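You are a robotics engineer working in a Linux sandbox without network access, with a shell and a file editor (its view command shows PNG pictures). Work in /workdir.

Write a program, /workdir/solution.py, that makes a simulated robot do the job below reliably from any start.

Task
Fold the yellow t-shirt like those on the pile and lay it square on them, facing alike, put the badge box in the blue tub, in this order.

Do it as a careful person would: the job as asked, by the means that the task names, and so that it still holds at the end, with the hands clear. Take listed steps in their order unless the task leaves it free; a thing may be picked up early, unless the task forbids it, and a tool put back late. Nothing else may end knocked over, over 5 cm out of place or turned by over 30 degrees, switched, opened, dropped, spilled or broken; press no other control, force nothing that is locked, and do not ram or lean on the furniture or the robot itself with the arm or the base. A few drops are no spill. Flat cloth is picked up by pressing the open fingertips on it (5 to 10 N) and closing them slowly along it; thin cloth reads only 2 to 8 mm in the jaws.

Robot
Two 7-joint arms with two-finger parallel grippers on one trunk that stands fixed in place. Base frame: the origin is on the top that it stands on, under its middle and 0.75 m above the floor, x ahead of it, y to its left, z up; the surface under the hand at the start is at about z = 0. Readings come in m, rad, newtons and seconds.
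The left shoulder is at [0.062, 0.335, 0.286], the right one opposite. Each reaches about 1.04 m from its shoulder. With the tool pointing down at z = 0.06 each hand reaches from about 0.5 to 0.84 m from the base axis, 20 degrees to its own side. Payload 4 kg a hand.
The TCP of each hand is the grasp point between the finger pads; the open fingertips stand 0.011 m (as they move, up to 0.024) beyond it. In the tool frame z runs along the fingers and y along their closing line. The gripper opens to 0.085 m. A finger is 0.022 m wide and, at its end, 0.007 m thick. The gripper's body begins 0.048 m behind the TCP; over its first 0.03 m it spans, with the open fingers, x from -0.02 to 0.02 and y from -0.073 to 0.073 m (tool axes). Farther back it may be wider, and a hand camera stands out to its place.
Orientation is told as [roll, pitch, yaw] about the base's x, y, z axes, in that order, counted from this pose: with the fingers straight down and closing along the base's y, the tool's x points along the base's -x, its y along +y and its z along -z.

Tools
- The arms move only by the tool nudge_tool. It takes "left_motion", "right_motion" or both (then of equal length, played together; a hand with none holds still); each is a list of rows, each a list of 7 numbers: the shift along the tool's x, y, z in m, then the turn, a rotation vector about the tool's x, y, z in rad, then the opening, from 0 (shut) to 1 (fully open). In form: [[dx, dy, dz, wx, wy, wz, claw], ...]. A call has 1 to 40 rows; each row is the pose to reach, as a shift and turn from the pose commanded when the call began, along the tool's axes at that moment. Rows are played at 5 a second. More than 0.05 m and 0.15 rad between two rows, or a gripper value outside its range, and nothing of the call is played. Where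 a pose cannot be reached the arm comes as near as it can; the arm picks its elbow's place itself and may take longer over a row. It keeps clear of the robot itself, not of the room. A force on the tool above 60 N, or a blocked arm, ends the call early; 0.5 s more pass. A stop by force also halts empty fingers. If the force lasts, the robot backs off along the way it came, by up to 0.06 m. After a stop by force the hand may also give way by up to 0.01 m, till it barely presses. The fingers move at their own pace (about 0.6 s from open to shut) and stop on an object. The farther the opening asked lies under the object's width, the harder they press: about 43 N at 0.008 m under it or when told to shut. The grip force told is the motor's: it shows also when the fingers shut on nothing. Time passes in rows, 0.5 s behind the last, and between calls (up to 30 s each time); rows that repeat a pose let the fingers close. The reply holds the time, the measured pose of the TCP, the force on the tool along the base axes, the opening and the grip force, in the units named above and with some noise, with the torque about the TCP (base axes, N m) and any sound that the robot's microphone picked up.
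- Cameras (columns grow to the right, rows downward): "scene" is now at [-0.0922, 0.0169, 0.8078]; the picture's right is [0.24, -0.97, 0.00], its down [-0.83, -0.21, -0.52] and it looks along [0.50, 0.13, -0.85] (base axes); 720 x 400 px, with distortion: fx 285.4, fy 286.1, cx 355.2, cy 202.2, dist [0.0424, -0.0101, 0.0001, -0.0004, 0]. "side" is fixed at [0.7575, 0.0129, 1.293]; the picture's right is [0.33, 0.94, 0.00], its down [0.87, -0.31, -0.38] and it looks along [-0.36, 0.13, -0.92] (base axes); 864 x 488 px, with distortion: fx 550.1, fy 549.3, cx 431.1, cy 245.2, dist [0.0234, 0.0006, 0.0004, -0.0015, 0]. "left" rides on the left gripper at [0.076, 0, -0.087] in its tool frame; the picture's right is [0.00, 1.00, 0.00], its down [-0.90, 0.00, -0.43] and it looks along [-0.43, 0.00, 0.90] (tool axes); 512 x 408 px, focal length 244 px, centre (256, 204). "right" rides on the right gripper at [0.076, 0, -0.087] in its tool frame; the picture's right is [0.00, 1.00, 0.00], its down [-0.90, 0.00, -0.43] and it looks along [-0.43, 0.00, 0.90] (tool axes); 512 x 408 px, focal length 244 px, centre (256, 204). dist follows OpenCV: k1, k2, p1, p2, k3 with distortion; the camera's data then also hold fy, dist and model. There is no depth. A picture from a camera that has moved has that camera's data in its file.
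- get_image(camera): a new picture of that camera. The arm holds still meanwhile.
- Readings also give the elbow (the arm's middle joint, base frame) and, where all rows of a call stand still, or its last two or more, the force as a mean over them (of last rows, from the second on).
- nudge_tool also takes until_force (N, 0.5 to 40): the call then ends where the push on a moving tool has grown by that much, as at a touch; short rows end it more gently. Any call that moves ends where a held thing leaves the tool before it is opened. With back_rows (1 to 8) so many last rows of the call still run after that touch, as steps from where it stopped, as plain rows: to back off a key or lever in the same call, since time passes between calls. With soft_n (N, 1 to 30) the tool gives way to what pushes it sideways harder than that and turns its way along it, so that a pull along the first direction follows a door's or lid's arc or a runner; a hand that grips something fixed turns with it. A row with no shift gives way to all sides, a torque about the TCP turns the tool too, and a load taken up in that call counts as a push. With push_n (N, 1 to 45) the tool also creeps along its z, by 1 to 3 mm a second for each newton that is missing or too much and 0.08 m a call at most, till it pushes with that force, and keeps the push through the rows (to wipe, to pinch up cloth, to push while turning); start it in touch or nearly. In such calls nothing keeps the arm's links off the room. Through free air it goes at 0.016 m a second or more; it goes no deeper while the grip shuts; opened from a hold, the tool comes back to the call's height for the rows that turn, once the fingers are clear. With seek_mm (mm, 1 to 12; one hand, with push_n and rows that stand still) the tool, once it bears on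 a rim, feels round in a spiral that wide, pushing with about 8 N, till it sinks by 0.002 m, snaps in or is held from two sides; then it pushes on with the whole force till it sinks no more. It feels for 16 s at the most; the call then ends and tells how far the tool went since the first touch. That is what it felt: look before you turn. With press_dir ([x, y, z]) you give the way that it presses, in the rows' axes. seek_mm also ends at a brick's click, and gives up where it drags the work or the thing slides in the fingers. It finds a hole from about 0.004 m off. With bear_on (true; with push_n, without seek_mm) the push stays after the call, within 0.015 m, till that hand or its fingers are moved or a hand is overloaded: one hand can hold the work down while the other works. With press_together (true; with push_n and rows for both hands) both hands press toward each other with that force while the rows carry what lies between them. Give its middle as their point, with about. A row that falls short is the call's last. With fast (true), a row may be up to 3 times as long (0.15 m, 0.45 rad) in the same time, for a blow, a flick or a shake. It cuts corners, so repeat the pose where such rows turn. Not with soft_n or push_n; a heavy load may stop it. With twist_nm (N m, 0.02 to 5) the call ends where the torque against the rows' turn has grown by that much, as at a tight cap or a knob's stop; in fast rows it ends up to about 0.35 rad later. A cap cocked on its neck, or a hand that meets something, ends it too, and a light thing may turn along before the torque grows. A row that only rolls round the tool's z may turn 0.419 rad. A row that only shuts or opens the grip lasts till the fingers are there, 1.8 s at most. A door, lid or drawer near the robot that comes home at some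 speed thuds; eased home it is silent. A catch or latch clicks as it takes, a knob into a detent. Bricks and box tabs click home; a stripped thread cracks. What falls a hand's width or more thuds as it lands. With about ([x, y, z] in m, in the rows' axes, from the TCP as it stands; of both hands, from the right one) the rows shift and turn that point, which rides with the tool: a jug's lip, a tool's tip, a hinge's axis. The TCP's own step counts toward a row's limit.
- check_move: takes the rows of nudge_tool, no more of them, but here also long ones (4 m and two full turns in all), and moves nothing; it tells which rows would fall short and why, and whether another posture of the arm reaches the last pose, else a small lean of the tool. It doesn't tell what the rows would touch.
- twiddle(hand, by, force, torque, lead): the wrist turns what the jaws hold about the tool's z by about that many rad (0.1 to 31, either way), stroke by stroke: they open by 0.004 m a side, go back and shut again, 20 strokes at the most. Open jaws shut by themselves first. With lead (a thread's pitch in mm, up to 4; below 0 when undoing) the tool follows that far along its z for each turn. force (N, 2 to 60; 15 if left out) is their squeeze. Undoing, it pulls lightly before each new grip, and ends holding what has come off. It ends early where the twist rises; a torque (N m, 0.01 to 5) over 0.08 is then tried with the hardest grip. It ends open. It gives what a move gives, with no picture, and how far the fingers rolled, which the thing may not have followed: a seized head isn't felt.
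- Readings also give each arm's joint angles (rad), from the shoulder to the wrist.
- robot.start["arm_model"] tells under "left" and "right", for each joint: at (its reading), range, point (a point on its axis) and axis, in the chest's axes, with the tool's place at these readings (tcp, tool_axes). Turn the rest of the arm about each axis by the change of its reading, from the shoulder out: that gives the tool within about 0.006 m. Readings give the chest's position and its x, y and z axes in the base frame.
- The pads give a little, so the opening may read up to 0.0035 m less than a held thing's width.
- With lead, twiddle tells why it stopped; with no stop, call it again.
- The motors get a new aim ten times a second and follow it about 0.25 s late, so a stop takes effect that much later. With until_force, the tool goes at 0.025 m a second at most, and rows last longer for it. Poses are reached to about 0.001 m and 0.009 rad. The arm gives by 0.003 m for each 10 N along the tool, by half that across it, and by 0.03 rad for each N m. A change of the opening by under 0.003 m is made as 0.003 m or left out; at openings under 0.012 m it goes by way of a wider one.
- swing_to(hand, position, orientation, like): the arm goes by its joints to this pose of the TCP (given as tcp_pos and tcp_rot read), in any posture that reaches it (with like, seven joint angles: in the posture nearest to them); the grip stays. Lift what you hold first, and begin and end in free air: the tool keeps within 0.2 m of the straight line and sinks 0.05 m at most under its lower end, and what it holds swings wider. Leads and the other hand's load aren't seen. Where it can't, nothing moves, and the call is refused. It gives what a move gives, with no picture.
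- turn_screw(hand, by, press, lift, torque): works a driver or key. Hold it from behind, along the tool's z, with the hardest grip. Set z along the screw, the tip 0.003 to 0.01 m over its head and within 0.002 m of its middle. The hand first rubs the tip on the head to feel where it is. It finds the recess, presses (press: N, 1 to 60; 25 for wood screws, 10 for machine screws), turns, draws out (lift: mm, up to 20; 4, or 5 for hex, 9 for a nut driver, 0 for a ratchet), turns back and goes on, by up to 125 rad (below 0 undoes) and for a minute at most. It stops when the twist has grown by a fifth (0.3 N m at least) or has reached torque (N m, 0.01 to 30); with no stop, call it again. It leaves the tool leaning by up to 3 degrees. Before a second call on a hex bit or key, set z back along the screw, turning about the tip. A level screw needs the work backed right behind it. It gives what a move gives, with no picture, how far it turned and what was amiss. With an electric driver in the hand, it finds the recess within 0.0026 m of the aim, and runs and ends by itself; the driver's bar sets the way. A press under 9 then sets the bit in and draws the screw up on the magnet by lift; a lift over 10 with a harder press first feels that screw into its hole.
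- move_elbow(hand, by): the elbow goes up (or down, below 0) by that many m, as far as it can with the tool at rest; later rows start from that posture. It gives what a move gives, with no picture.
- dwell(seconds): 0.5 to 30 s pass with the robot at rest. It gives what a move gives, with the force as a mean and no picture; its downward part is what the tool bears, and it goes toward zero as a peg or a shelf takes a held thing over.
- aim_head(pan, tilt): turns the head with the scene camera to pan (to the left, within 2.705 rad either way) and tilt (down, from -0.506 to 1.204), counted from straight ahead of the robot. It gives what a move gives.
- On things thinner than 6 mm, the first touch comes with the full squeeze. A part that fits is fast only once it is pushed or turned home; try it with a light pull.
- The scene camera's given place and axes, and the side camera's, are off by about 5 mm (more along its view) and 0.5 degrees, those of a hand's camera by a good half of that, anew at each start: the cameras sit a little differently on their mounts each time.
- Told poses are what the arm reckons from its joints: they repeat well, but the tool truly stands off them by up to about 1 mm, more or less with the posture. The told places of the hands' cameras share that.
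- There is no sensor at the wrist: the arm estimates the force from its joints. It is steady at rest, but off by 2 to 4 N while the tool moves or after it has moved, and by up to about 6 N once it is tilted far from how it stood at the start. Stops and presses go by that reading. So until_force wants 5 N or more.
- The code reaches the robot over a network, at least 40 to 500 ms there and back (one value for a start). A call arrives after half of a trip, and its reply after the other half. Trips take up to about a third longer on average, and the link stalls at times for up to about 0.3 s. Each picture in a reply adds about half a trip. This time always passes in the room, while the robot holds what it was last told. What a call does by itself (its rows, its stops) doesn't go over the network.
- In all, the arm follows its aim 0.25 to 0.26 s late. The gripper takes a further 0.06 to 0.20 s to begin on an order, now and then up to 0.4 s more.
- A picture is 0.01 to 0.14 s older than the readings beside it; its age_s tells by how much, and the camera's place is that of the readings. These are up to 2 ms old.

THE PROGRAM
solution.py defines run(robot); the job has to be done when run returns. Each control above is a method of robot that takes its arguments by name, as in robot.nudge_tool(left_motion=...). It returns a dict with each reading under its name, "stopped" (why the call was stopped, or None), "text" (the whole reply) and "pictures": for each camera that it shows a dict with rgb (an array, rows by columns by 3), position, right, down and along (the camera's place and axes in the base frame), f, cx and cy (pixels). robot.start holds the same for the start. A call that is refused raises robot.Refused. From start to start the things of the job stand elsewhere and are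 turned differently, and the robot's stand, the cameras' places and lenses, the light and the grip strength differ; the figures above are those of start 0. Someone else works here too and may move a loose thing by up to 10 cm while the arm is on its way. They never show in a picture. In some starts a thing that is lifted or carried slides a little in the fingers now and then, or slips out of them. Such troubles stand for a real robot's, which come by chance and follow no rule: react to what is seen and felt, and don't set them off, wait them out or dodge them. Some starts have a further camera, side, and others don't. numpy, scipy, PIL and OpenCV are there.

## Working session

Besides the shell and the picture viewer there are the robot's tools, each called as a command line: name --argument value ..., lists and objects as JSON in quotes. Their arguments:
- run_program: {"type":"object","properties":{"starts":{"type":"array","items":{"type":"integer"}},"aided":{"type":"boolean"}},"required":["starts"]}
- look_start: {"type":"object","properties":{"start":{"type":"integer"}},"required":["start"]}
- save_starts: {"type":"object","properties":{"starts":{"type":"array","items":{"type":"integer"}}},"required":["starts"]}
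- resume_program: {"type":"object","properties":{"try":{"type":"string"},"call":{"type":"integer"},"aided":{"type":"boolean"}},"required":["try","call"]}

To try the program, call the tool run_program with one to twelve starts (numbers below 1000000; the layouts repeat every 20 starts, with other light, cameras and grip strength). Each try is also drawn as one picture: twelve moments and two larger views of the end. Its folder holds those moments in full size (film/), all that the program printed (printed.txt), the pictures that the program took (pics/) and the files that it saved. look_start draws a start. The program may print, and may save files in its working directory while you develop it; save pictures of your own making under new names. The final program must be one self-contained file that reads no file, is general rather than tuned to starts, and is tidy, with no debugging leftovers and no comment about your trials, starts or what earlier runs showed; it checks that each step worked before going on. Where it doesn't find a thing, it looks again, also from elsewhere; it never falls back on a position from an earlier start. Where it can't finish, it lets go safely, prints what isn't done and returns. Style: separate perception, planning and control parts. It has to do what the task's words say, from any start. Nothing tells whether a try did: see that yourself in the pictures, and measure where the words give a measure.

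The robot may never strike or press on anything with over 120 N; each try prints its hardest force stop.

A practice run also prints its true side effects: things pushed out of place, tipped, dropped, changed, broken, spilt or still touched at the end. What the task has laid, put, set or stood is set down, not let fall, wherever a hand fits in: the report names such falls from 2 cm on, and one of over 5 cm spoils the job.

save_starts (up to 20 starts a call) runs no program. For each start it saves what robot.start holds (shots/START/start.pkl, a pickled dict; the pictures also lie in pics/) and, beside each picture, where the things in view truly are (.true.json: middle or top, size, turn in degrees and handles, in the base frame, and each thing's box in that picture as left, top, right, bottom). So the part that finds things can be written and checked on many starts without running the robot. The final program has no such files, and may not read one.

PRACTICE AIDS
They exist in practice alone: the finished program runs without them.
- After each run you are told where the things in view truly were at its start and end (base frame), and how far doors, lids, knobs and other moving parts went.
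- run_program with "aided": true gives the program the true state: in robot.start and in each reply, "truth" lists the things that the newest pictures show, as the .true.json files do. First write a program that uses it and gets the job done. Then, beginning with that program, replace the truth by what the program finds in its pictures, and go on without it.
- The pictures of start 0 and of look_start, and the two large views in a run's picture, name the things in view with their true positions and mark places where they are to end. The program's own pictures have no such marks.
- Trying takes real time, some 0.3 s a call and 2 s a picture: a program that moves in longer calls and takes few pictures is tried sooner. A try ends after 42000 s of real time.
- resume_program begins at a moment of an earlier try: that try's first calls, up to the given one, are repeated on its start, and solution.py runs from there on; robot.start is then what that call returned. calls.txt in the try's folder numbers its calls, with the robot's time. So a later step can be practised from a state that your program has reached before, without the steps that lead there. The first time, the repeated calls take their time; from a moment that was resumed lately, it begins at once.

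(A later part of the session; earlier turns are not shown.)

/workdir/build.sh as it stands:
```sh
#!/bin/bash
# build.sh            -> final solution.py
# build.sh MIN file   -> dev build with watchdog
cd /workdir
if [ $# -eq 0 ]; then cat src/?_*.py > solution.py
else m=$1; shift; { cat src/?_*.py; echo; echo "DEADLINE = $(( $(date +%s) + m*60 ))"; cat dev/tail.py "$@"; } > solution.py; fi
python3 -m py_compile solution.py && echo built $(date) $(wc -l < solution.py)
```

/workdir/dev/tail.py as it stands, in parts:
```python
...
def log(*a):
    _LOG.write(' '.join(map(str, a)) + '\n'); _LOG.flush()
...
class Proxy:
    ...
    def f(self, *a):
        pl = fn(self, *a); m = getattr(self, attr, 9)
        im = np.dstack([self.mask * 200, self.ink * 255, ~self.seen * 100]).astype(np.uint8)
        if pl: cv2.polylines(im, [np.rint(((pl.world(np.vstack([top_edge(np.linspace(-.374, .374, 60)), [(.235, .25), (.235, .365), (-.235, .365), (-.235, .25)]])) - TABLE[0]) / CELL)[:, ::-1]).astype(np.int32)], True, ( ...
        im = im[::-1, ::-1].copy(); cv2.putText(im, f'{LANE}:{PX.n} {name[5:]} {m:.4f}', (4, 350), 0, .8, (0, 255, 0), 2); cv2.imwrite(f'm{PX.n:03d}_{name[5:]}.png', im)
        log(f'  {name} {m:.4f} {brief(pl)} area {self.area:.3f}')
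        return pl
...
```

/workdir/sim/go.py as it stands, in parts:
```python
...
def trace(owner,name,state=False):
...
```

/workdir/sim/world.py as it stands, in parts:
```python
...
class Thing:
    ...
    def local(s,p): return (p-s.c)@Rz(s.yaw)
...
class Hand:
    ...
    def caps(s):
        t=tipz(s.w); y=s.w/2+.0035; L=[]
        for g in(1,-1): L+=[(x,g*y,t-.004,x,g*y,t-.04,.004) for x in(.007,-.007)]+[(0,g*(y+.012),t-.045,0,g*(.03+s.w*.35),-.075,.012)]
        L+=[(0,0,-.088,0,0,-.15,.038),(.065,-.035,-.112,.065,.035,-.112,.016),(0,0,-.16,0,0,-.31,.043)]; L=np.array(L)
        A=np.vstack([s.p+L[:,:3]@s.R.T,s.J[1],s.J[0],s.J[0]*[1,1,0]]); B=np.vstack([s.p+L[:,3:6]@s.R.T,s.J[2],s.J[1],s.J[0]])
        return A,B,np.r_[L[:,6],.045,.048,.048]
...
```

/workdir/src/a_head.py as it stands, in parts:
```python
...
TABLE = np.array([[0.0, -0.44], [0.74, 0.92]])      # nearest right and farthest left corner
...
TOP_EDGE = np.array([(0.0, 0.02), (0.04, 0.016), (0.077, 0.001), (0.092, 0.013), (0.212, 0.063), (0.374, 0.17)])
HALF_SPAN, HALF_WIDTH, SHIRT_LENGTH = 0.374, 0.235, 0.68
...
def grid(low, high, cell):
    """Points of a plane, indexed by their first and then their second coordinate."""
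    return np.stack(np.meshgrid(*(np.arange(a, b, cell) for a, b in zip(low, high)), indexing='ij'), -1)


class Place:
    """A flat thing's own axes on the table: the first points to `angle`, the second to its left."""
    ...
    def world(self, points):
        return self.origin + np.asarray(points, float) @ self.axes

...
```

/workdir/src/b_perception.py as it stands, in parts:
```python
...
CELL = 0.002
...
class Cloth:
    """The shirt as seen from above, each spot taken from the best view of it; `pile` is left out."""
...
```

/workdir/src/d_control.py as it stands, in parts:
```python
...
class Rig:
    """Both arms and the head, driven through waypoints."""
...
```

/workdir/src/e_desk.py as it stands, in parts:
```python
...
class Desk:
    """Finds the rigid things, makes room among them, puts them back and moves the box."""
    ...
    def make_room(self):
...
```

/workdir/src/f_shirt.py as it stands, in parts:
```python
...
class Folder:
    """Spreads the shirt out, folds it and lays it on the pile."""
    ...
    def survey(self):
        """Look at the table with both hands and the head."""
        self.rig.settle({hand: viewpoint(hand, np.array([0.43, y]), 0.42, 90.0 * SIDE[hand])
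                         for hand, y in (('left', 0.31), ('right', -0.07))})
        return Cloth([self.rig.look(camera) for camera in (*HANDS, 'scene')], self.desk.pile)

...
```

```bash
cd /workdir; cat sim/lab2.py; sed -n 1,200p sim/world.py; sed -n 1,140p sim/cloth.py
```

```text
import go as G
from go import *
def setup(n=0,quiet=True,**par):
    R=Robot(n,verbose=not quiet,**par); G.R=R; R.fresh=True; R.th['basket'].c[1]=-.375
    for k in('tray','box'): R.th[k].c[:2]=.66,.57
    rig=Rig(R); desk=Desk(rig); f=Folder(rig,desk); T=R.th['pile']; b=R.th['basket']
    desk.pile=Block(T.c[0],T.c[1],np.degrees(T.yaw)-90,(.363,.287,.045)); desk.basket=Block(b.c[0],b.c[1],0,BASKET)
    C.POS[:,1]-=.27; C.POS[:,2]+=.0
    for h in HANDS: rig.swing(h,upright(h,(.42,.3*SIDE[h],.3),0.,OPEN))
    rig.aim_head((0.55,0.085,0.07)); return R,rig,desk,f
def flat(R,xc,y0,up,rev=False):
    C.POS[:,0]=xc+(-1 if up!=rev else 1)*C.UV[:,0]; C.POS[:,1]=y0+(.675-C.UV[:,1] if rev else C.UV[:,1]); C.POS[:,2]=.001; C.DV[:]=0; R.quiet=0
def txt(im,t): im=im[...,::-1].copy(); cv2.putText(im,t,(4,16),0,.55,(0,255,0),2); return im
def top(R,c=(.42,.15),span=.95,t=''): return txt(RD.render(RD.lookat(np.array([c[0]-.001,c[1],3.]),(*c,0),480*3/span,(480,400)),(480,400),R.parts(False)[:-14]),t)
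def look(R,o,c,span=.6,t='',arms=False):
    o=np.array(c)+np.array(o,float); return txt(RD.render(RD.lookat(o,c,480*np.linalg.norm(o-c)/span,(480,400)),(480,400),R.parts(arms)),t)
def flatness():
    best=None
    for m in(1,-1):
        U=C.UV*[m,1]; k=abs(C.UV[:,0])<.2; A=U[k]-U[k].mean(0); B=C.POS[k,:2]-C.POS[k,:2].mean(0); a=np.arctan2((A[:,0]*B[:,1]-A[:,1]*B[:,0]).sum(),(A*B).sum()); e=np.linalg.norm(A@Rz(a)[:2,:2].T-B,axis=1)
        if best is None or e.mean()<best[0]: best=(e.mean(),e.max(),np.degrees(a))
    return f'e{best[0]*1000:.0f}/{best[1]*1000:.0f} a{wrap(best[2],180):.0f}'
def par(fn,args,cols,w=330):
    for k in range(2):
        if os.fork()==0:
            out=[]
            for a in args[k::2]:
                try: out.append(fn(*a))
                except BaseException: print(a,traceback.format_exc()[-500:]); out.append([np.zeros((400,480,3),np.uint8)])
            pickle.dump(out,open(f'/tmp/par{k}.pkl','wb')); sys.stdout.flush(); os._exit(0)
    os.wait(); os.wait(); Q=[pickle.load(open(f'/tmp/par{k}.pkl','rb')) for k in range(2)]
    ims=[im for i in range(len(args)) for im in Q[i%2][i//2]]; mont.montage(ims,cols,w,labels=['']*len(ims))
G.QUIET[0]=True
def resume(name,**par):
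    R,rig,desk,f=setup(); R.load(name+'.pkl'); C.params(**{**R.par,**par}); rig.now=pickle.load(open(name+'.st','rb')); rig.state=R.start; return R,rig,desk,f
def slide(R,desk,y):
    d=y-R.th['pile'].c[1]
    for k in('pile','board'): R.th[k].c[1]+=d
    desk.pile.origin[1]=y; R.by=R.th['board'].c[1]
def final(R):
    T=R.th['pile']; L=T.local(C.POS[:,:3]); a=np.c_[-L[:,1],L[:,0]]; n=T.local(R.point(0,.03))
    return f'x{a[:,0].min()*1e3+181:.0f},{a[:,0].max()*1e3-181:.0f} y{a[:,1].min()*1e3+143:.0f},{a[:,1].max()*1e3-143:.0f} n{n[0]*1e3:.0f} h{C.POS[:,2].max()*1e3-45:.0f}'
def doubled(R,o=(.49,-.06),ang=49,up=False,hem_top=True,x0=.215):
    P=Place(*o,ang).world(C.UV*[-1 if up else 1,1]); x0-=.02; d=x0-P[:,0]; r=.009
    a=np.clip(d/r,0,np.pi); x=np.where(d>0,x0-r*np.sin(a)+np.maximum(d-np.pi*r,0),P[:,0]); z=r*(1-np.cos(a))
    C.POS[:,0]=x; C.POS[:,1]=P[:,1]; C.POS[:,2]=.002+(z if hem_top else 2*r-z); C.DV[:]=0; R.quiet=0; R.idle(1.)
def learn(R,rig,desk):
    rig.hop({'left':viewpoint('left',desk.pile.origin,.4,90.)}); desk.ink=read_print(rig.look('left'),desk.pile); desk.homes['pile']=desk.pile.origin.copy()
"""local stand-in for the robot and its room"""
import numpy as np,pickle,json,cv2,os,copy,time
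from scipy.spatial.transform import Rotation as Rot
import cloth as C,render as RD
from kin import Arm
R0=np.diag([-1.,1,-1]); HS=('left','right'); DT=.02
def tipz(w): return float(np.interp(w,[.013,.029,.042,.059,.072,.085],[.024,.0236,.022,.019,.0157,.011]))
def Rz(a): c,s=np.cos(a),np.sin(a); return np.array([[c,-s,0],[s,c,0],[0,0,1]])
def segdist(a,b,c,d):
    u,v,m=b-a,d-c,a-c; uu,vv,x,y,z=u@u+1e-9,v@v+1e-9,u@v,u@m,v@m
    s=np.clip((x*z-y*vv)/(uu*vv-x*x+1e-12),0,1); t=np.clip((x*s+z)/vv,0,1); s=np.clip((x*t-y)/uu,0,1)
    return np.linalg.norm(m+u*s-v*t)
class Thing:
    def __init__(s,t,mat):
        s.c=np.array(t.get('centre',t.get('top')),float); sz=t['size']; s.s=np.array([sz[0],sz[1],sz[2] if len(sz)>2 else .035])/2; s.yaw=np.radians(t['yaw']); s.mat=mat
        if 'top' in t: s.c[2]=.0175
        s.c0=s.c.copy(); s.yaw0=s.yaw
    def local(s,p): return (p-s.c)@Rz(s.yaw)
    def walls(s):
        R=Rz(s.yaw); a,b,c=s.s
        return [(s.c+R@np.array(o),R,np.array(z)) for o,z in(((a,0,0),(.002,b,c)),((-a,0,0),(.002,b,c)),((0,b,0),(a,.002,c)),((0,-b,0),(a,.002,c)),((0,0,.002-c),(a,b,.002)))]
class Hand:
    def __init__(s,start,h):
        s.arm=Arm(start,h); s.q=s.arm.q0.copy(); s.w=s.aim_w=.085; s.reset(); s.F=np.zeros(3); s.att=np.zeros(0,int); s.loc=np.zeros((0,3)); s.side=np.zeros(0); s.stop_w=0; s.thing=None; s.shut=False
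    def reset(s):
        s.p,s.R,P,_=s.arm.fk(s.q); s.J=P[[1,3,5]]; s.cmd=(s.p.copy(),s.R.copy()); s.hist=[s.pack(s.p,s.R,s.J)]*20
    def pack(s,p,R,J): return np.vstack([p,R,J])
    def caps(s):
        t=tipz(s.w); y=s.w/2+.0035; L=[]
        for g in(1,-1): L+=[(x,g*y,t-.004,x,g*y,t-.04,.004) for x in(.007,-.007)]+[(0,g*(y+.012),t-.045,0,g*(.03+s.w*.35),-.075,.012)]
        L+=[(0,0,-.088,0,0,-.15,.038),(.065,-.035,-.112,.065,.035,-.112,.016),(0,0,-.16,0,0,-.31,.043)]; L=np.array(L)
        A=np.vstack([s.p+L[:,:3]@s.R.T,s.J[1],s.J[0],s.J[0]*[1,1,0]]); B=np.vstack([s.p+L[:,3:6]@s.R.T,s.J[2],s.J[1],s.J[0]])
        return A,B,np.r_[L[:,6],.045,.048,.048]
class Robot:
    class Refused(Exception): pass
    def __init__(s,n,out=None,verbose=True,layers=9,**par):
        s.rng=np.random.default_rng(n); s.n=n; s.out=out; s.verbose=verbose; s.layers=layers; s.par=par; C.params(**par); s.calls=0; s.warned=set(); s.film=[]; s.warnings=[]
        s.base=pickle.load(open(f'/workdir/shots/{n%20}/start.pkl','rb')); tr={}
        for cam in('scene','left','right','side'):
            for t in json.load(open(f'/workdir/shots/{n%20}/pics/000_{cam}.true.json'))['things']:
                tr[t['name']+('2' if t['name'].startswith('folded') and t['centre'][2]<.025 else '')]=t
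        pl=tr.get('folded yellow t-shirt') or tr.get('folded yellow t-shirt2') or dict(centre=[.376,.732,.035],size=[.286,.372,.02],yaw=92); tr['folded yellow t-shirt']=pl
        tr.setdefault('shirt board',dict(centre=[*pl['centre'][:2],.003],size=[.32,.39,.006],yaw=91)); tr.setdefault('helper tray',dict(centre=[*tr['badge box']['centre'][:2],.005],size=[.105,.085,.009],yaw=tr['badge box']['yaw']))
        s.th={k:Thing(tr[nm],m) for k,nm,m in(('basket','shirt basket',5),('board','shirt board',6),('pile','folded yellow t-shirt',12),('box','badge box',7),('tub','fair tub',8),('tray','helper tray',9))}
        p=s.th['pile']; p.c[2]=.0255; p.s[:]=.139,.178,.0195; p.c[0]+=.005; p.c0=p.c.copy()
        s.h={h:Hand(s.base,h) for h in HS}; s.t=0; s.head=list(s.base['head pan, tilt']); s.quiet=0; s.awake=0; s.prev=None
        s.err={c:(s.rng.normal(0,k*.003,3),Rot.from_rotvec(s.rng.normal(0,k*.005,3)).as_matrix()) for c,k in(('scene',1),('left',.55),('right',.55))}
        s.heap(); s.start=s.reply(); s.start['arm_model']=s.base['arm_model']; s.start['pictures']={c:s.picture(c) for c in('scene','left','right')}
    def heap(s):
        f=f'/workdir/sim/heaps/{s.n%40}.npy'; b=s.th['basket']
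        if not os.path.exists(f):
            r=np.random.default_rng(s.n%40); k=r.integers(C.N); C.POS[:,:2]=(C.UV-C.UV[k])@Rz(r.random()*6.3)[:2,:2]; C.POS[:,2]=.8+r.random(C.N)*.003; C.DV[:]=0
            C.BC[0,:3]=[0,0,-.02]; C.BX[0,0]=1; C.BY[0,1]=1; C.BS[0,:3]=[2,2,.02]; C.CNT[:5]=0,0,0,1,1; C.AI[:3]=k; C.AW[0]=[1,0,0,1]; C.AT[0]=C.POS[k]; C.AV[0]=0; C.frames(400); C.AV[0,2]=-.25*C.H
            for i in range(900):
                if C.AT[0,2]<.1: C.CNT[4]=0
                C.frames(1); d=np.hypot(C.POS[:,0],C.POS[:,1]); C.POS[:,:2]*=np.where(d>.095,1-np.minimum(d-.095,.001)/np.maximum(d,.01),1)[:,None]
            os.makedirs('/workdir/sim/heaps',exist_ok=True); np.save(f,C.POS)
        C.POS[:]=np.load(f); C.POS[:,:2]+=b.c[:2]; C.POS[:,2]+=.003; C.DV[:]=0; C.HELD[:]=0; C.CNT[4]=0
    def warn(s,key,*a):
        if (s.calls,key) not in s.warned:
            s.warned.add((s.calls,key)); m=f'!! [{s.calls}] t={s.t:.1f} {key} '+' '.join(map(str,a)); s.warnings.append(m)
            if s.verbose: print(m)
    def support(s,p):
        z=0
        for k in('board','pile'):
            t=s.th[k]
            if (abs(t.local(p)[:2])<t.s[:2]-(.004 if k=='board' else 0)).all(): z=max(z,t.c[2]+t.s[2])
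        return z
    def grip(s,H,w0):
        t=tipz(H.w)
        if H.w>w0+1e-6 and H.w>H.stop_w+.003:
            H.att=H.att[:0]; H.loc=H.loc[:0]; H.side=H.side[:0]; H.stop_w=0; H.shut=False
            if H.thing:
                T=s.th[H.thing[0]]; floor=T.s[2]+(.004 if H.thing[0]=='box' else 0)
                if T.c[2]-floor>.012: s.warn('drop',H.thing[0],round(T.c[2]-floor,3))
                T.c[2]=floor; H.thing=None
        if H.w>=w0 or H.shut: return
        for k in('box','basket','tray'):
            T=s.th[k]; l=T.local(H.p); y=abs(H.R[:,1]@Rz(T.yaw)); ax=int(y[:2].argmax()); low=l[2]-t
            if k=='box': hit=(abs(l[:2])<T.s[:2]).all() and low<T.s[2]-.003 and H.w<2*T.s[ax]; wd=2*T.s[ax]-.003
            else: hit=abs(abs(l[ax])-T.s[ax])<.03 and abs(l[1-ax])<T.s[1-ax] and low<T.s[2]-.003 and H.w<.008 and H.R[2,2]<-.8; wd=.004
            if hit:
                T.c+=Rz(T.yaw)[:,ax]*(l[ax] if k=='box' else l[ax]-np.sign(l[ax])*T.s[ax]); H.thing=(k,(T.c-H.p)@H.R,Rz(T.yaw)[:,0]@H.R); H.stop_w=wd; H.shut=True; return
        if np.abs(C.POS[:,:3]-H.p).max(1).min()>.08: return
        L=(C.samples()-H.p)@H.R; new=[]
        if H.w<.011:
            k=np.where((abs(L[:,0])<.012)&(L[:,2]<t+.001)&(L[:,2]>t-.037)&(abs(L[:,1])<.009))[0]; H.shut=True
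            if len(k) or len(H.att): H.stop_w=float(np.clip(.002+len(k)*.00005,.002,.009))
            new=[(i,0) for i in k]; L[:,1]*=.4
        else:
            for g in(1,-1):
                tip=H.p+H.R@np.array([0,g*(H.w/2+.0035),t]); z=min((tip+H.R[:,0]*x)[2] for x in(.011,-.011))
                if z-s.support(tip)<.005 and not (H.side==g).any():
                    new+=[(i,g) for i in np.where((abs(L[:,0])<.012)&(L[:,2]>t-.008)&(L[:,2]<t+.012)&(abs(L[:,1]*g-H.w/2-.0035)<.005))[0]]
            if new and s.layers<9:
                new.sort(key=lambda e:L[e[0],2]); seeds=[]; keep=[]
                for i,g in new:
                    mine=[j for j,f in seeds if f==g]
                    if any(np.linalg.norm(C.SUV[i]-C.SUV[j])<.03 for j in mine): keep.append((i,g))
                    elif len(mine)<s.layers: seeds.append((i,g)); keep.append((i,g))
                new=keep
        for i,g in new:
            if len(H.att)<60 and (not len(H.att) or np.linalg.norm(C.SUV[H.att]-C.SUV[i],axis=1).min()>.013):
                H.att=np.r_[H.att,i]; H.side=np.r_[H.side,g]; H.loc=np.vstack([H.loc,L[i]-[0,g*H.w/2,t]])
    def tick(s):
        s.t+=DT; caps=[]
        for h,H in s.h.items():
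            M=np.mean(H.hist[-20:-5],0); U,_,Vt=np.linalg.svd(M[1:4]); H.R=U@Vt; H.p=M[0].copy(); H.J=M[4:]; w0=H.w
            H.w=float(np.clip(max(H.aim_w,H.stop_w),H.w-.0025,H.w+.0025)); H.F=np.zeros(3)
            if H.p[2]>.08: H.wall=0
            if H.p[2]<.11:
                tips=[H.p+H.R@np.array([x,g*(H.w/2+.0035),tipz(H.w)]) for x in(.011,-.011) for g in(1,-1)]
                B=s.th['board']
                for p in tips:
                    l=B.local(p); d=B.s[:2]-abs(l[:2])
                    if p[2]<.005 and 0<d.min()<.004: ax=int(d.argmin()); sh=-Rz(B.yaw)[:,ax]*np.sign(l[ax])*d.min(); B.c+=sh; s.th['pile'].c+=sh
                K=s.th['basket']
                for p in tips:
                    l=K.local(p); d=l[0]-K.s[0]; side=getattr(H,'wall',0)
                    if p[2]<.06 and abs(l[1])<K.s[1] and abs(d)<.07:
                        if not side: H.wall=side=np.sign(d)
                        if d*side<0:
                            sh=np.array([0,d,0]); inside=(abs(K.local(C.POS[:,:3]))[:,:2]<K.s[:2]).all(1).mean()>.8; K.c+=sh
                            if inside: C.POS[:,1]+=d
                d=max(s.support(p)-p[2] for p in tips)
                if H.thing: T=s.th[H.thing[0]]; d=max(d,T.s[2]+(.004 if H.thing[0]=='box' else 0)-(H.p+H.R@H.thing[1])[2])
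                if d>0: H.p[2]+=d; H.F[2]=d*3300
                if d>.01: s.warn('press',h,round(d*3300))
            s.grip(H,w0); caps.append(H.caps())
            if H.thing: T=s.th[H.thing[0]]; T.c=H.p+H.R@H.thing[1]; x=H.R@H.thing[2]; T.yaw=np.arctan2(x[1],x[0])
        Y,X=s.th['tray'],s.th['box']; l=Y.local(X.c)
        if X.c[2]<.022 and (abs(l[:2])<(.02,.022)).all(): Y.c+=Rz(Y.yaw)@np.r_[l[:2]-np.clip(l[:2],(-.012,-.014),(.012,.014)),0]
        caps.append((np.array([[0,0,0.]]),np.array([[-.14,0,.8]]),np.array([.025])))
        bk=s.th['basket']; Q=bk.c+np.array([[1,1,0],[1,-1,0],[-1,-1,0],[-1,1,0]])*bk.s@Rz(bk.yaw).T
        for z in(-.018,.002,.022): caps.append((Q+[0,0,z],np.roll(Q,1,0)+[0,0,z],np.full(4,.008)))
        A,B,R=(np.concatenate(x) for x in zip(*caps)); s.cap=(A,B,R)
        if s.prev is None: s.prev=(A,B)
        held=sum(len(H.att) for H in s.h.values()); moving=max(abs(A-s.prev[0]).max(),abs(B-s.prev[1]).max())>1e-5
        if moving and round(s.t/DT)%10==0 and not s.ghost: s.check(A,B,R)
        near=any(np.abs(C.POS[:,:3]-H.p).max(1).min()<.075 for H in s.h.values()) or (moving and s.th['board'].c[1]!=getattr(s,'by',0) and C.POS[:,1].max()>s.th['board'].c[1]-.2); s.by=s.th['board'].c[1]
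        if held or near: s.quiet=0
        if s.quiet<25:
            n=len(R); K=5*C.SUB; C.CA[:n,:3]=s.prev[0]; C.CB[:n,:3]=s.prev[1]; C.CAV[:n,:3]=(A-s.prev[0])/K; C.CBV[:n,:3]=(B-s.prev[1])/K; C.CR[:n]=R+.001; C.CMU[:n]=.5; C.CNT[2]=n; C.CSKIP[:]=0
            for j,H in enumerate(s.h.values()):
                if len(H.att): C.CSKIP[[12*j+i for i in(0,1,3,4)]]=1
            bx=[((.3475,.24,-.02),0,(.3975,.68,.02)),((.3475,1.43,-.02),0,(.6,.5,.02))]+[(T.c,T.yaw,T.s) for k,T in s.th.items() if k not in('basket','tray')]
            for k,(c,a,z) in enumerate(bx): C.BV[k,:3]=(c-C.BC[k,:3])/K if k in(2,3) and abs(c-C.BC[k,:3]).max()<.01 else 0; C.BC[k,:3]=c; C.BX[k,:2]=np.cos(a),np.sin(a); C.BY[k,:2]=-np.sin(a),np.cos(a); C.BS[k,:3]=z
            C.CNT[3]=len(bx); C.HELD[:]=0; n=0
            for H in s.h.values():
                m=len(H.att)
                if m:
                    tg=H.p+(H.loc+np.c_[0*H.side,H.side*H.w/2,0*H.side+tipz(H.w)])@H.R.T; old=getattr(H,'tg',np.zeros((0,3))); cur=C.samples(H.att); cur[:len(old)]=old[:m]; H.tg=tg
                    W=C.SW[H.att]; C.AI[n*3:(n+m)*3]=C.SI[H.att].ravel(); C.AW[n:n+m]=np.c_[W,1/(W*W).sum(1)]; C.AT[n:n+m,:3]=cur; C.AV[n:n+m,:3]=(tg-cur)/K; C.HELD[C.SI[H.att][W>0]]=1; H.sl=slice(n,n+m); n+=m
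                    if not H.shut:
                        k=np.abs(C.POS[:,:3]-H.p+[0,0,.02]).max(1)<H.w/2; C.DV[k&(C.HELD==0),2]+=2e-5
                else: H.tg=np.zeros((0,3))
            C.CNT[4]=n; C.AF[:n]=0; x0=C.POS.copy(); C.frames(5); s.awake+=DT
            for H in s.h.values():
                if len(H.att): H.F=H.F-C.AF[H.sl,:3].sum(0)/K*C.MASS/C.HH
            s.quiet=s.quiet+1 if np.percentile(np.abs(C.POS-x0).max(1),98)/DT<.03 else 0
            for k in('box','tub'):
                T=s.th[k]
                if round(s.t/DT)%10==0 and (abs(T.local(C.POS[:,:3]))<T.s+.003).all(1).any(): s.warn('cloth touches',k)
        s.prev=(A,B)
    def check(s,A,B,R):
        for i in(0,3,2,5,6,7,8,9,10):
            for j in(12,15,14,17,18,19,20,21,22,23,24):
                d=segdist(A[i],B[i],A[j],B[j])-R[i]-R[j]
                if d<.02: s.warn('self',i,j,round(d,3))
        for o in(0,12):
            for i in(0,3,6,7,8,9):
                for j in(11+12-o,24,11+o):
                    if segdist(A[o+i],B[o+i],A[j],B[j])-R[o+i]-R[j]<.02: s.warn('self',o+i,j)
            for i in(2,5,6,7,8,9):
                for p in(A[o+i],B[o+i],(A[o+i]+B[o+i])/2):
                    if p[2]-R[o+i]<s.support(p)+.003: s.warn('link low',o+i,p.round(3))
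            H=s.h[HS[o//12]]
            for i in range(9):
                for k in('box','tub','basket'):
                    T=s.th[k]
                    for p in(A[o+i],B[o+i]):
                        l=abs(T.local(p))-T.s-R[o+i]
                        if (l<0).all() and not(H.thing and H.thing[0]==k) and (k=='box' or l[:2].max()>-2*R[o+i]): s.warn('hand touches',k,o+i)
    def idle(s,T):
        for _ in range(int(round(T/DT))):
            for H in s.h.values(): H.hist=H.hist[-19:]+[H.hist[-1]]
            s.tick()
    def reply(s,stopped=None):
        r={'stopped':stopped,'text':stopped or '','t':round(s.t,1),'pictures':{},'chest position':s.base['chest position'],'chest axes':s.base['chest axes'],'head pan, tilt':list(s.head)}
        for h,H in s.h.items():
            r.update({h+'_tcp_pos':H.p.round(4).tolist(),h+'_tcp_rot':Rot.from_matrix(H.R@R0).as_euler('xyz').round(3).tolist(),h+'_force':(H.F+s.rng.normal(0,.6,3)).round(1).tolist(),h+'_width':round(H.w,4),h+'_grip_force':30. if H.shut else 0.,h+'_joint angles':H.q.round(3).tolist(),h+'_elbow':H.J[1].tolist(),h+'_grip_force':40. if H.aim_w<=H.stop_w else 0.})
        return r
    def nudge_tool(s,left_motion=None,right_motion=None,fast=False,until_force=None,push_n=None):
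        s.calls+=1; rows={h:np.array(m,float) for h,m in zip(HS,(left_motion,right_motion)) if m is not None}; n=len(next(iter(rows.values())))
        for h,M in rows.items():
            Q=np.vstack([np.zeros(7),M]); r=Rot.from_rotvec(Q[:,3:6]); d=(r[:-1].inv()*r[1:]).as_rotvec(); k=3 if fast else 1
            if len(M)!=n or n>40 or np.linalg.norm(np.diff(Q[:,:3],axis=0),axis=1).max()>.05*k or np.linalg.norm(d,axis=1).max()>.15*k or M[:,6].min()<0 or M[:,6].max()>1: raise s.Refused(f'bad rows {h}')
        s.idle(.14); base={h:s.h[h].cmd for h in rows}; stopped=None; short=False; F0={h:s.h[h].F.copy() for h in rows}; creep={h:0 for h in rows}
        for i in range(n):
            goal={}; T=10
"""local stand-in cloth: small-step position based dynamics"""
import numpy as np,cv2
from scipy.spatial import Delaunay
from jit import jit,I,F,V
HALF=[(0,.02),(.04,.016),(.077,0),(.092,.013),(.212,.063),(.374,.17),(.29,.305),(.242,.29),(.234,.45),(.228,.68)]
OUT=np.array(HALF+[(-u,v) for u,v in HALF[:0:-1]])
def mesh(s):
    B=[]
    for a,b in zip(OUT,np.roll(OUT,-1,0)):
        n=max(1,round(np.linalg.norm(b-a)/s)); B+=[a+(b-a)*k/n for k in range(n)]
    c=(OUT*1000).astype(np.float32); rng=np.random.default_rng(0)
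    for j,v in enumerate(np.arange(0,.7,s*.866)):
        for u in np.arange(-20,21)*s+j%2*s/2:
            if cv2.pointPolygonTest(c,(u*1000,v*1000),True)>550*s: B.append(np.array([u,v])+rng.normal(0,.06*s,2))
    U=np.array(B); T=Delaunay(U).simplices
    ar=lambda t:((U[t[1]]-U[t[0]])[0]*(U[t[2]]-U[t[0]])[1]-(U[t[1]]-U[t[0]])[1]*(U[t[2]]-U[t[0]])[0])/2
    T=np.array([t if ar(t)>0 else t[::-1] for t in T if abs(ar(t))>1e-6 and cv2.pointPolygonTest(c,tuple(U[t].mean(0)*1000),True)>.5])
    ed={}
    for t in T:
        for k in range(3): ed.setdefault(tuple(sorted((t[k],t[k-1]))),[]).append(t[k-2])
    return U,T,ed
SP=.022; UV,TRI,_ed=mesh(SP); N=len(UV); NT=len(TRI); NE=len(_ed)
H=.0004; HH=H*H; SUB=10; GH=H*H*9.81; TH=.003; MASS=.15/N
def coloured(L):
    L=list(L); out=[]
    while L:
        used=set(); rest=[]
        for e in L:
            if used&set(e): rest.append(e)
            else: out.append(e); used|=set(e)
        L=rest
    return out
EDG=np.array(coloured(sorted(_ed,key=lambda e:np.random.default_rng(e[0]*7919+e[1]).random())))
POS=V(N); PRE=V(N); DV=V(N); ACC=V(N); MOV=V(N); HELD=I(N); RUV=V(N); RUV[:,:2]=UV
E0=I(NE); E1=I(NE); EL=F(NE); E0[:],E1[:]=EDG.T; EL[:]=np.linalg.norm(UV[E0]-UV[E1],axis=1)
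T0=I(NT); T1=I(NT); T2=I(NT); T0[:],T1[:],T2[:]=TRI.T
_b=[(e[0],e[1],*o) for e,o in _ed.items() if len(o)==2]; NB=len(_b); BI=I(NB*4); BI[:]=np.ravel(_b); BW=V(NB)
for k,q in enumerate(_b):
    x=UV[list(q)]; cr=lambda a,b:abs(a[0]*b[1]-a[1]*b[0]); cot=lambda a,b:a@b/cr(a,b)
    e0,e1,e2,e3,e4=x[1]-x[0],x[2]-x[0],x[3]-x[0],x[2]-x[1],x[3]-x[1]
    c1,c2,c3,c4=cot(e0,e1),cot(e0,e2),cot(-e0,e3),cot(-e0,e4)
    BW[k]=np.array([c3+c4,c1+c2,-c1-c3,-c2-c4])*np.sqrt(1/((cr(e0,e1)+cr(e0,e2))/2))
AREA=.365/N
PAR=F(16); CNT=I(16)   # PAR: 0 bend,1 mu cloth,2 mu table,3 damping,4 compression,5 max speed^2 ; CNT: 0 self,1 obstacle,2 caps,3 boxes,4 attach,5 frames
def params(lb=.012,mu=.7,mut=.7,damp=1.5,comp=.01): PAR[:5]=[lb**3*9.81/AREA*HH,mu,mut,1-damp*H,comp]
params()
UP=V(4); UP[0,2]=1; UP[1,:3]=[1,1,1]; UP[2,:3]=[1,37,1369]
MC=12000; CI=I(MC*4); CW=V(MC); CN=V(MC)
OI=I(MC*2); OW=V(MC); ON=V(MC); OV=V(MC); OD=F(MC)
CA=V(64); CB=V(64); CAV=V(64); CBV=V(64); CR=F(64); CMU=F(64); CSKIP=I(64)
BC=V(16); BX=V(16); BY=V(16); BS=V(16); BV=V(16)
AI=I(3000); AW=V(1000); AT=V(1000); AV=V(1000); AF=V(1000)
EYE=V(4); EYE[:]=np.eye(4)
HEAD=I(8192); NEXT=I(N); CAP=25*GH
@jit
def rebuild():
    for i in range(8192): HEAD[i]=-1
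    lo=POS[0]; hi=lo
    for i in range(N):
        p=POS[i]; lo=min(lo,p); hi=max(hi,p)
        k=int(dot(floor(p*30.0),UP[2]))&8191; NEXT[i]=HEAD[k]; HEAD[k]=i; ACC[i]=0.0-UP[0]*GH
    BS[15]=lo; BC[15]=hi
    n=0
    for t in range(NT):
        i0=T0[t]; i1=T1[t]; i2=T2[t]
        a=POS[i0]; b=POS[i1]; c=POS[i2]
        lo=min(a,min(b,c))-0.006; hi=max(a,max(b,c))+0.006
        b=b-a; c=c-a; m=cross(b,c); q=dot(m,m)
        if q<2e-9: continue
        gb=cross(c,m); gb=gb/q; gc=cross(m,b); gc=gc/q; m=m/sqrt(q)
        f=floor(lo*30.0); k0=int(dot(f,UP[2])); f=floor(hi*30.0)-f
        nx=int(X(f))+1; ny=int(Y(f))*37+1; nz=int(Z(f))*1369+1
        for kz in range(0,nz,1369):
            for ky in range(0,ny,37):
                for kx in range(nx):
                    j=HEAD[(k0+kx+ky+kz)&8191]
                    while j>=0:
                        p=POS[j]
                        if inside(p,lo,hi) and j!=i0 and j!=i1 and j!=i2:
                            p=p-a; u=dot(p,gb); v=dot(p,gc); d=dot(p,m)
                            if min(min(u,v),1.0-u-v)>-0.08 and abs(d)<0.006 and n<MC and HELD[j]+HELD[i0]+HELD[i1]+HELD[i2]<2:
                                k=n*4; CI[k]=j; CI[k+1]=i0; CI[k+2]=i1; CI[k+3]=i2
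                                w=1.0-u-v
                                CW[n]=EYE[0]*w+EYE[1]*u+EYE[2]*v+EYE[3]/(1.0+u*u+v*v+w*w)
                                if d>0.0: CN[n]=m
                                else: CN[n]=-m
                                n+=1
                        j=NEXT[j]
    CNT[0]=n
@jit
def obstacles():
    for k in range(NB):
        j=k*4; i0=BI[j]; i1=BI[j+1]; i2=BI[j+2]; i3=BI[j+3]; w=BW[k]
        a=POS[i0]+DV[i0]*25.0
        c=(POS[i1]+DV[i1]*25.0-a)*Y(w)+(POS[i2]+DV[i2]*25.0-a)*Z(w)+(POS[i3]+DV[i3]*25.0-a)*W(w); c=c*PAR[0]
        ACC[i0]-=c*X(w); ACC[i1]-=c*Y(w); ACC[i2]-=c*Z(w); ACC[i3]-=c*W(w)
    n=0
    for k in range(CNT[3]):
        a=BX[k]; b=BY[k]; s=BS[k]
        for i in range(N):
            p=POS[i]-BC[k]; z=Z(p)-Z(s)
            if z>0.008: continue
            u=dot(p,a); v=dot(p,b); x=abs(u)-X(s); y=abs(v)-Y(s)
            if max(x,y)>0.008 or z<-0.06 or n>=MC: continue
            m=a*(max(x,0.0)*u/abs(u))+b*(max(y,0.0)*v/abs(v))+UP[0]*max(z,0.0); d=sqrt(dot(m,m))
            if d>1e-5: m=m/d
            elif z>max(x,y): m=UP[0]; d=z
            elif x>y: m=a*(u/abs(u)); d=x
            else: m=b*(v/abs(v)); d=y
            j=n*2; OI[j]=i; OI[j+1]=i; OW[n]=EYE[0]+EYE[2]+EYE[3]*PAR[2]; ON[n]=m; OV[n]=BV[k]; OD[n]=dot(m,POS[i])-d+0.001; n+=1
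    for k in range(CNT[2]):
        a=CA[k]; b=CB[k]; r=CR[k]; lo=min(a,b)-r-0.025; hi=max(a,b)+r+0.025
        CA[k]=a+CAV[k]*10.0; CB[k]=b+CBV[k]*10.0
        p=max(lo-BC[15],BS[15]-hi)
        if max(X(p),max(Y(p),Z(p)))>0.0: continue
        b=b-a; bb=dot(b,b)+1e-9
        for e in range(NE):
            i0=E0[e]; p=POS[i0]
            if inside(p,lo,hi):
                i1=E1[e]
                if CSKIP[k]>0 and HELD[i0]+HELD[i1]>0: continue
                c=POS[i1]-p; m=p-a; cc=dot(c,c)+1e-9; x=dot(c,b); y=dot(c,m); z=dot(b,m)
                u=min(1.0,max(0.0,(x*z-y*bb)/(cc*bb-x*x+1e-12)))
                v=min(1.0,max(0.0,(x*u+z)/bb)); u=min(1.0,max(0.0,(x*v-y)/cc))
                m=m+c*u-b*v; d=sqrt(dot(m,m))+1e-7
                if d<r+0.005 and n<MC:
                    m=m/d; j=n*2; OI[j]=i0; OI[j+1]=i1; w=1.0-u
                    OW[n]=EYE[0]*w+EYE[1]*u+EYE[2]/(u*u+w*w)+EYE[3]*CMU[k]; ON[n]=m; OV[n]=CAV[k]*(1.0-v)+CBV[k]*v; OD[n]=dot(m,p+c*u)+min(r-d,0.0005); n+=1
    CNT[1]=n
@jit
def steps():
    for s in range(SUB):
        for i in range(N):
            p=POS[i]; PRE[i]=p; POS[i]=p+min(0.0012,max(-0.0012,DV[i]))*PAR[3]+ACC[i]
        for e in range(NE):
            i=E0[e]; j=E1[e]; a=POS[i]; b=POS[j]; d=b-a; q=0.5-0.5*EL[e]/sqrt(dot(d,d)+1e-10)
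            q=max(q,max(q,-0.5)*PAR[4]); d=d*q; POS[i]=a+d; POS[j]=b-d
        for k in range(CNT[0]):
            e=k*4; i=CI[e]; j=CI[e+1]; i1=CI[e+2]; i2=CI[e+3]; w=CW[k]; m=CN[k]
            p=POS[i]; a=POS[j]-p; b=POS[i1]-p; c=POS[i2]-p
```

```bash
cd /workdir; cat > dev/d2.py <<'EOF'
# cloth-free dry run
for _n in ('pinch', 'spread', 'fold_in_half', 'lay_on_pile', 'release', 'survey'): trace(Folder, _n)
for _n in ('survey', 'slide_basket'): trace(Desk, _n)
Folder.require = lambda *a: None
def fake(place, length):
    c = Cloth.__new__(Cloth); c.points = grid(*TABLE, CELL); L = place.local(c.points); u, v = abs(L[..., 0]), L[..., 1]
    c.mask = (v > np.interp(u, *TOP_EDGE.T)) & (v < length) & ((u < HALF_WIDTH) | ((u < HALF_SPAN) & (v < .25)))
    c.outside_by = CELL * (ndimage.distance_transform_edt(~c.mask) - ndimage.distance_transform_edt(c.mask)); return c
def attempt(f, *a):
    try: f(*a)
    except Trouble as e: log('DRY TROUBLE', e)
def dev_run(robot):
    global shows_print
    rig = Rig(robot); desk = Desk(rig); f = Folder(rig, desk); away = LANE % 2
    desk.survey(); desk.make_room(); f.survey()
    shows_print = lambda *a: away
    pl = Place(*((.50, -.07), (.46, -.05), (.48, -.09), (.51, -.06))[LANE % 4], (46, 51, 45, 49)[LANE % 4]); attempt(f.spread, fake(pl, .68), pl)
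    pl = Place(.84, .045, 90 + LANE) if away else Place(.05 + .005 * LANE, .045, -90 + LANE)
    sv = f.survey
    f.survey = lambda: (sv(), fake(pl, .68))[1]
    attempt(f.fold_in_half, 180. * away); sv()
EOF
./build.sh 30 dev/d2.py
python - <<'EOF'
import re
s=open('/workdir/sim/world.py').read()
s=s.replace("        A,B,R=(np.concatenate(x) for x in zip(*caps)); s.cap=(A,B,R)","        caps.append((np.array([[.733,-.44,-.012]]),np.array([[.733,.92,-.012]]),np.array([.0125])))\n        A,B,R=(np.concatenate(x) for x in zip(*caps)); s.cap=(A,B,R)")
s=s.replace("((.3475,.24,-.02),0,(.3975,.68,.02))","((.3435,.24,-.02),0,(.3935,.68,.02))")
open('/workdir/sim/world.py','w').write(s)
EOF
grep -n "def parts" -A12 sim/world.py; sed -n 200,260p sim/world.py
```

```text
built Fri Jan 1 06:15:08 UTC 2027 1467
234:    def parts(s,arms=True):
235-        L=[RD.cloth_part()]
236-        for k,T in s.th.items():
237-            for b in(T.walls() if k in('basket','tub') else[(T.c,Rz(T.yaw),T.s)]): L.append((*RD.box(*b),T.mat,None))
238-        T=s.th["pile"]; q=np.array([[-1,-1],[1,-1],[1,1],[-1,1]])*T.s[:2]
239-        L.append((T.c+np.c_[q*[1,-1],np.full(4,T.s[2]+2e-4)]@Rz(T.yaw).T,np.tile([0,0,1.],(4,1)),np.array([[0,1,2],[0,2,3]]),1 if T.mat==12 else 9,q+[0,.186])); L.append((*RD.box(np.array([.07,.6,.002]),np.eye(3),(.1,.2,.002)),11,None))
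240-        for H in s.h.values():
241-            A,B,R=H.caps()
242-            for i in range(12 if arms else 8):
243-                if i!=7: L.append((*RD.capsule(A[i],B[i],R[i]),4 if i<7 else 3,None))
244-        return L
245-    def picture(s,cam):
246-        b=s.base['pictures'][cam]
        for i in range(n):
            goal={}; T=10
            for h,M in rows.items():
                H=s.h[h]; p,R=base[h]; P=p+R@M[i,:3]+R[:,2]*creep[h]; Q=R@Rot.from_rotvec(M[i,3:6]).as_matrix(); q,e,a=(H.q,0,0) if s.ghost else H.arm.ik(P,Q,H.q,30); x,Y,J,_=H.arm.fk(q)
                if s.ghost: J=J*0+[0,0,3]
                if e>.003 or a>.02: s.warn('SHORT',h,i,P.round(3),round(e,3),q.round(2)); short=True; P,Q=x,Y
                T=max(T,int(abs(q-H.q).max()/(2.6 if fast else 1.3)/DT))
                if until_force: T=max(T,int(np.linalg.norm(P-H.cmd[0])/.025/DT))
                if np.linalg.norm(P-H.cmd[0])<1e-3 and M[i,6]*.085<H.aim_w-.003: T=max(T,int((H.w-M[i,6]*.085)/.0025)+25)
                if push_n: creep[h]+=float(np.clip((push_n-H.F[2])*.0003,-.002,.0032))
                s.qlog.append((s.calls,h,q.copy(),q-H.q)); H.q=q; goal[h]=(H.hist[-1],H.pack(P,Q,J[[1,3,5]])); H.cmd=(P,Q); H.aim_w=M[i,6]*.085
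            for k in range(T):
                for h,H in s.h.items(): H.hist=H.hist[-19:]+[goal[h][0]+(goal[h][1]-goal[h][0])*(k+1)/T if h in goal else H.hist[-1]]
                s.tick()
                if until_force and any(np.linalg.norm(s.h[h].F-F0[h])>until_force for h in rows):
                    stopped='force'
                    for h in rows: H=s.h[h]; H.hist=[H.pack(H.p-[0,0,H.F[2]/3300],H.R,H.J)]*20; H.cmd=(H.hist[0][0].copy(),H.R.copy())
                    break
            if s.out and s.dense and i%s.dense==s.dense-1: s.snap(f'{s.calls}.{i}')
            if stopped or short: break
        s.idle(.5); r=s.reply(stopped); s.idle(.14); s.snap(str(s.calls)); return r
    dense=0; ghost=False; qlog=[]
    def swing_to(s,hand,position,orientation,like=None):
        s.calls+=1; H=s.h[hand]; R=Rot.from_euler('xyz',orientation).as_matrix()@R0; q,e,a=H.arm.ik(np.array(position),R,np.array(like if like is not None else H.q,float),300)
        if e>.003 or a>.02: raise s.Refused('no posture')
        q0=H.q.copy()
        for k in range(1,61): H.q=q0+(q-q0)*k/60; H.reset(); s.tick()
        s.t+=6; return s.reply()
    def dwell(s,seconds): s.calls+=1; s.idle(seconds+.6); return s.reply()
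    def aim_head(s,pan,tilt): s.calls+=1; s.head=[pan,tilt]; s.idle(1.4); return s.reply()
    def get_image(s,camera):
        s.calls+=1; s.idle(.06); p=s.picture(camera); s.idle(.14)
        if s.out: cv2.imwrite(f'{s.out}/{s.calls:03d}_{camera}.png',p['rgb'][...,::-1]); json.dump({k:np.array(v).tolist() for k,v in p.items() if k!='rgb'},open(f'{s.out}/{s.calls:03d}_{camera}.json','w'))
        return {'stopped':None,'text':'','pictures':{camera:p}}
    def parts(s,arms=True):
        L=[RD.cloth_part()]
        for k,T in s.th.items():
            for b in(T.walls() if k in('basket','tub') else[(T.c,Rz(T.yaw),T.s)]): L.append((*RD.box(*b),T.mat,None))
        T=s.th["pile"]; q=np.array([[-1,-1],[1,-1],[1,1],[-1,1]])*T.s[:2]
        L.append((T.c+np.c_[q*[1,-1],np.full(4,T.s[2]+2e-4)]@Rz(T.yaw).T,np.tile([0,0,1.],(4,1)),np.array([[0,1,2],[0,2,3]]),1 if T.mat==12 else 9,q+[0,.186])); L.append((*RD.box(np.array([.07,.6,.002]),np.eye(3),(.1,.2,.002)),11,None))
        for H in s.h.values():
            A,B,R=H.caps()
            for i in range(12 if arms else 8):
                if i!=7: L.append((*RD.capsule(A[i],B[i],R[i]),4 if i<7 else 3,None))
        return L
    def picture(s,cam):
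        b=s.base['pictures'][cam]
        if cam=='scene':
            a,t=s.head; al=Rz(a)@[np.cos(t),0,-np.sin(t)]; rt=Rz(a)@[0,-1,0]; dn=np.cross(al,rt); o=np.array([-.16,0,.875])+.0935*al-.025*dn
        else:
            H=s.h[cam]; o=H.p+H.R@[.076,0,-.087]; rt=H.R[:,1]; al=H.R@[-.4305,0,.9026]; dn=np.cross(al,rt)
        p=dict(position=o,right=rt,down=dn,along=al,f=b['f'],cx=b['cx'],cy=b['cy'],age_s=.05); d,E=s.err[cam]
        p['rgb']=RD.render({**p,'position':o+d,'right':E@rt,'down':E@dn,'along':E@al},b['rgb'].shape[1::-1],s.parts(),s.rng); return p
    def view(s,top=False,size=(480,360)):
        cam=RD.lookat(np.array([.39,.26,2.5]),(.4,.26,0),size[0]*1.8,size) if top else RD.lookat(np.array([1.75,-.35,1.05]),(.4,.25,.3),size[0]*1.05,size)
        return RD.render(cam,size,s.parts(not top))[...,::-1].copy()
    def snap(s,label):
        if s.out: im=np.vstack([s.view(),s.view(True)[30:330]]); cv2.putText(im,f'{s.n}: {label} t={s.t:.0f}',(4,16),0,.6,(0,255,0),2); cv2.imwrite(f'{s.out}/f{s.calls:03d}_{int(s.t*10):05d}.jpg',im)
    def save(s,f):
        d={k:v for k,v in s.__dict__.items() if k not in('out','verbose')}; pickle.dump((d,C.POS.copy(),C.DV.copy()),open(f,'wb'))
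    def load(s,f):
```

run_program --starts '[0]' --aided true

```text
start 0: the program ran to its end; ended at 118 s after 52 calls; force stops 0; side effects: shirt basket was pushed out of place; picture: runs/009_start0/film.png
truly, at the start (base frame, m): yellow t-shirt middle [0.398, -0.129, 0.05], its own corners (two of the hem, then the upper outer ends) [[0.357, -0.226, 0.006], [0.374, -0.195, 0.006], [0.438, -0.226, 0.035], [0.425, -0.224, 0.008]], the middle of its top edge [0.42, -0.07, 0.083], 13% lying open; badge box middle [0.669, 0.55, 0.019], turned 81.0 degrees; fair tub top [0.657, 0.706, 0.004], turned 88.0 degrees; shirt basket middle [0.404, -0.125, 0.03], turned 90.0 degrees; folded yellow t-shirt middle [0.376, 0.734, 0.035], turned 93.0 degrees; helper tray middle [0.669, 0.55, 0.005], turned 77.0 degrees; folded yellow t-shirt middle [0.372, 0.728, 0.015], turned 90.0 degrees; yellow plug middle [0.147, 0.425, 0.012], turned -91.0 degrees; shirt board middle [0.378, 0.732, 0.003], turned 91.0 degrees
truly, at the end (base frame, m): yellow t-shirt middle [0.398, -0.367, 0.048], its own corners (two of the hem, then the upper outer ends) [[0.353, -0.47, 0.006], [0.373, -0.436, 0.006], [0.441, -0.466, 0.037], [0.423, -0.466, 0.008]], the middle of its top edge [0.422, -0.299, 0.071], 13% lying open; badge box middle [0.669, 0.55, 0.019], turned 81.0 degrees; fair tub top [0.657, 0.706, 0.004], turned 88.0 degrees
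```

run_program --starts '[1,2]' --aided true

```text
start 1: the program ran to its end; ended at 107 s after 49 calls; force stops 0; side effects: shirt basket was pushed out of place; picture: runs/010_start1/film.png
truly, at the start (base frame, m): yellow t-shirt middle [0.404, -0.097, 0.05], its own corners (two of the hem, then the upper outer ends) [[0.369, -0.196, 0.006], [0.384, -0.164, 0.006], [0.45, -0.191, 0.035], [0.436, -0.19, 0.008]], the middle of its top edge [0.423, -0.036, 0.083], 12% lying open; badge box middle [0.652, 0.503, 0.019], turned 80.0 degrees; fair tub top [0.647, 0.7, 0.004], turned 90.0 degrees; shirt basket middle [0.41, -0.093, 0.03], turned 94.0 degrees; folded yellow t-shirt middle [0.376, 0.732, 0.035], turned 91.0 degrees; folded yellow t-shirt middle [0.37, 0.728, 0.015], turned 89.0 degrees; shirt board middle [0.377, 0.73, 0.003], turned 90.0 degrees; helper tray middle [0.652, 0.503, 0.005], turned 76.0 degrees; blue tub middle [0.647, 0.7, 0.018], turned 90.0 degrees
truly, at the end (base frame, m): yellow t-shirt middle [0.403, -0.367, 0.048], its own corners (two of the hem, then the upper outer ends) [[0.358, -0.471, 0.006], [0.378, -0.436, 0.006], [0.447, -0.466, 0.038], [0.427, -0.467, 0.008]], the middle of its top edge [0.426, -0.299, 0.07], 13% lying open; badge box middle [0.652, 0.503, 0.019], turned 80.0 degrees; fair tub top [0.647, 0.7, 0.004], turned 90.0 degrees

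start 2: the program ran to its end; ended at 119 s after 52 calls; force stops 0; side effects: shirt basket was pushed out of place; picture: runs/010_start2/film.png
truly, at the start (base frame, m): yellow t-shirt middle [0.404, -0.115, 0.05], its own corners (two of the hem, then the upper outer ends) [[0.373, -0.215, 0.006], [0.387, -0.183, 0.006], [0.453, -0.207, 0.035], [0.44, -0.207, 0.008]], the middle of its top edge [0.421, -0.054, 0.083], 12% lying open; badge box middle [0.677, 0.514, 0.019], turned -174.0 degrees; fair tub top [0.647, 0.695, 0.004], turned 93.0 degrees; shirt basket middle [0.41, -0.111, 0.03], turned 96.0 degrees; helper tray middle [0.677, 0.514, 0.005], turned -178.0 degrees; folded yellow t-shirt middle [0.376, 0.732, 0.035], turned 91.0 degrees; folded yellow t-shirt middle [0.37, 0.728, 0.015], turned 89.0 degrees; yellow plug middle [0.147, 0.425, 0.012], turned -91.0 degrees; shirt board middle [0.377, 0.73, 0.003], turned 90.0 degrees
truly, at the end (base frame, m): yellow t-shirt middle [0.405, -0.368, 0.048], its own corners (two of the hem, then the upper outer ends) [[0.361, -0.473, 0.006], [0.381, -0.438, 0.005], [0.45, -0.466, 0.037], [0.43, -0.468, 0.008]], the middle of its top edge [0.427, -0.299, 0.071], 13% lying open; badge box middle [0.677, 0.514, 0.019], turned -174.0 degrees; fair tub top [0.647, 0.695, 0.004], turned 93.0 degrees
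```

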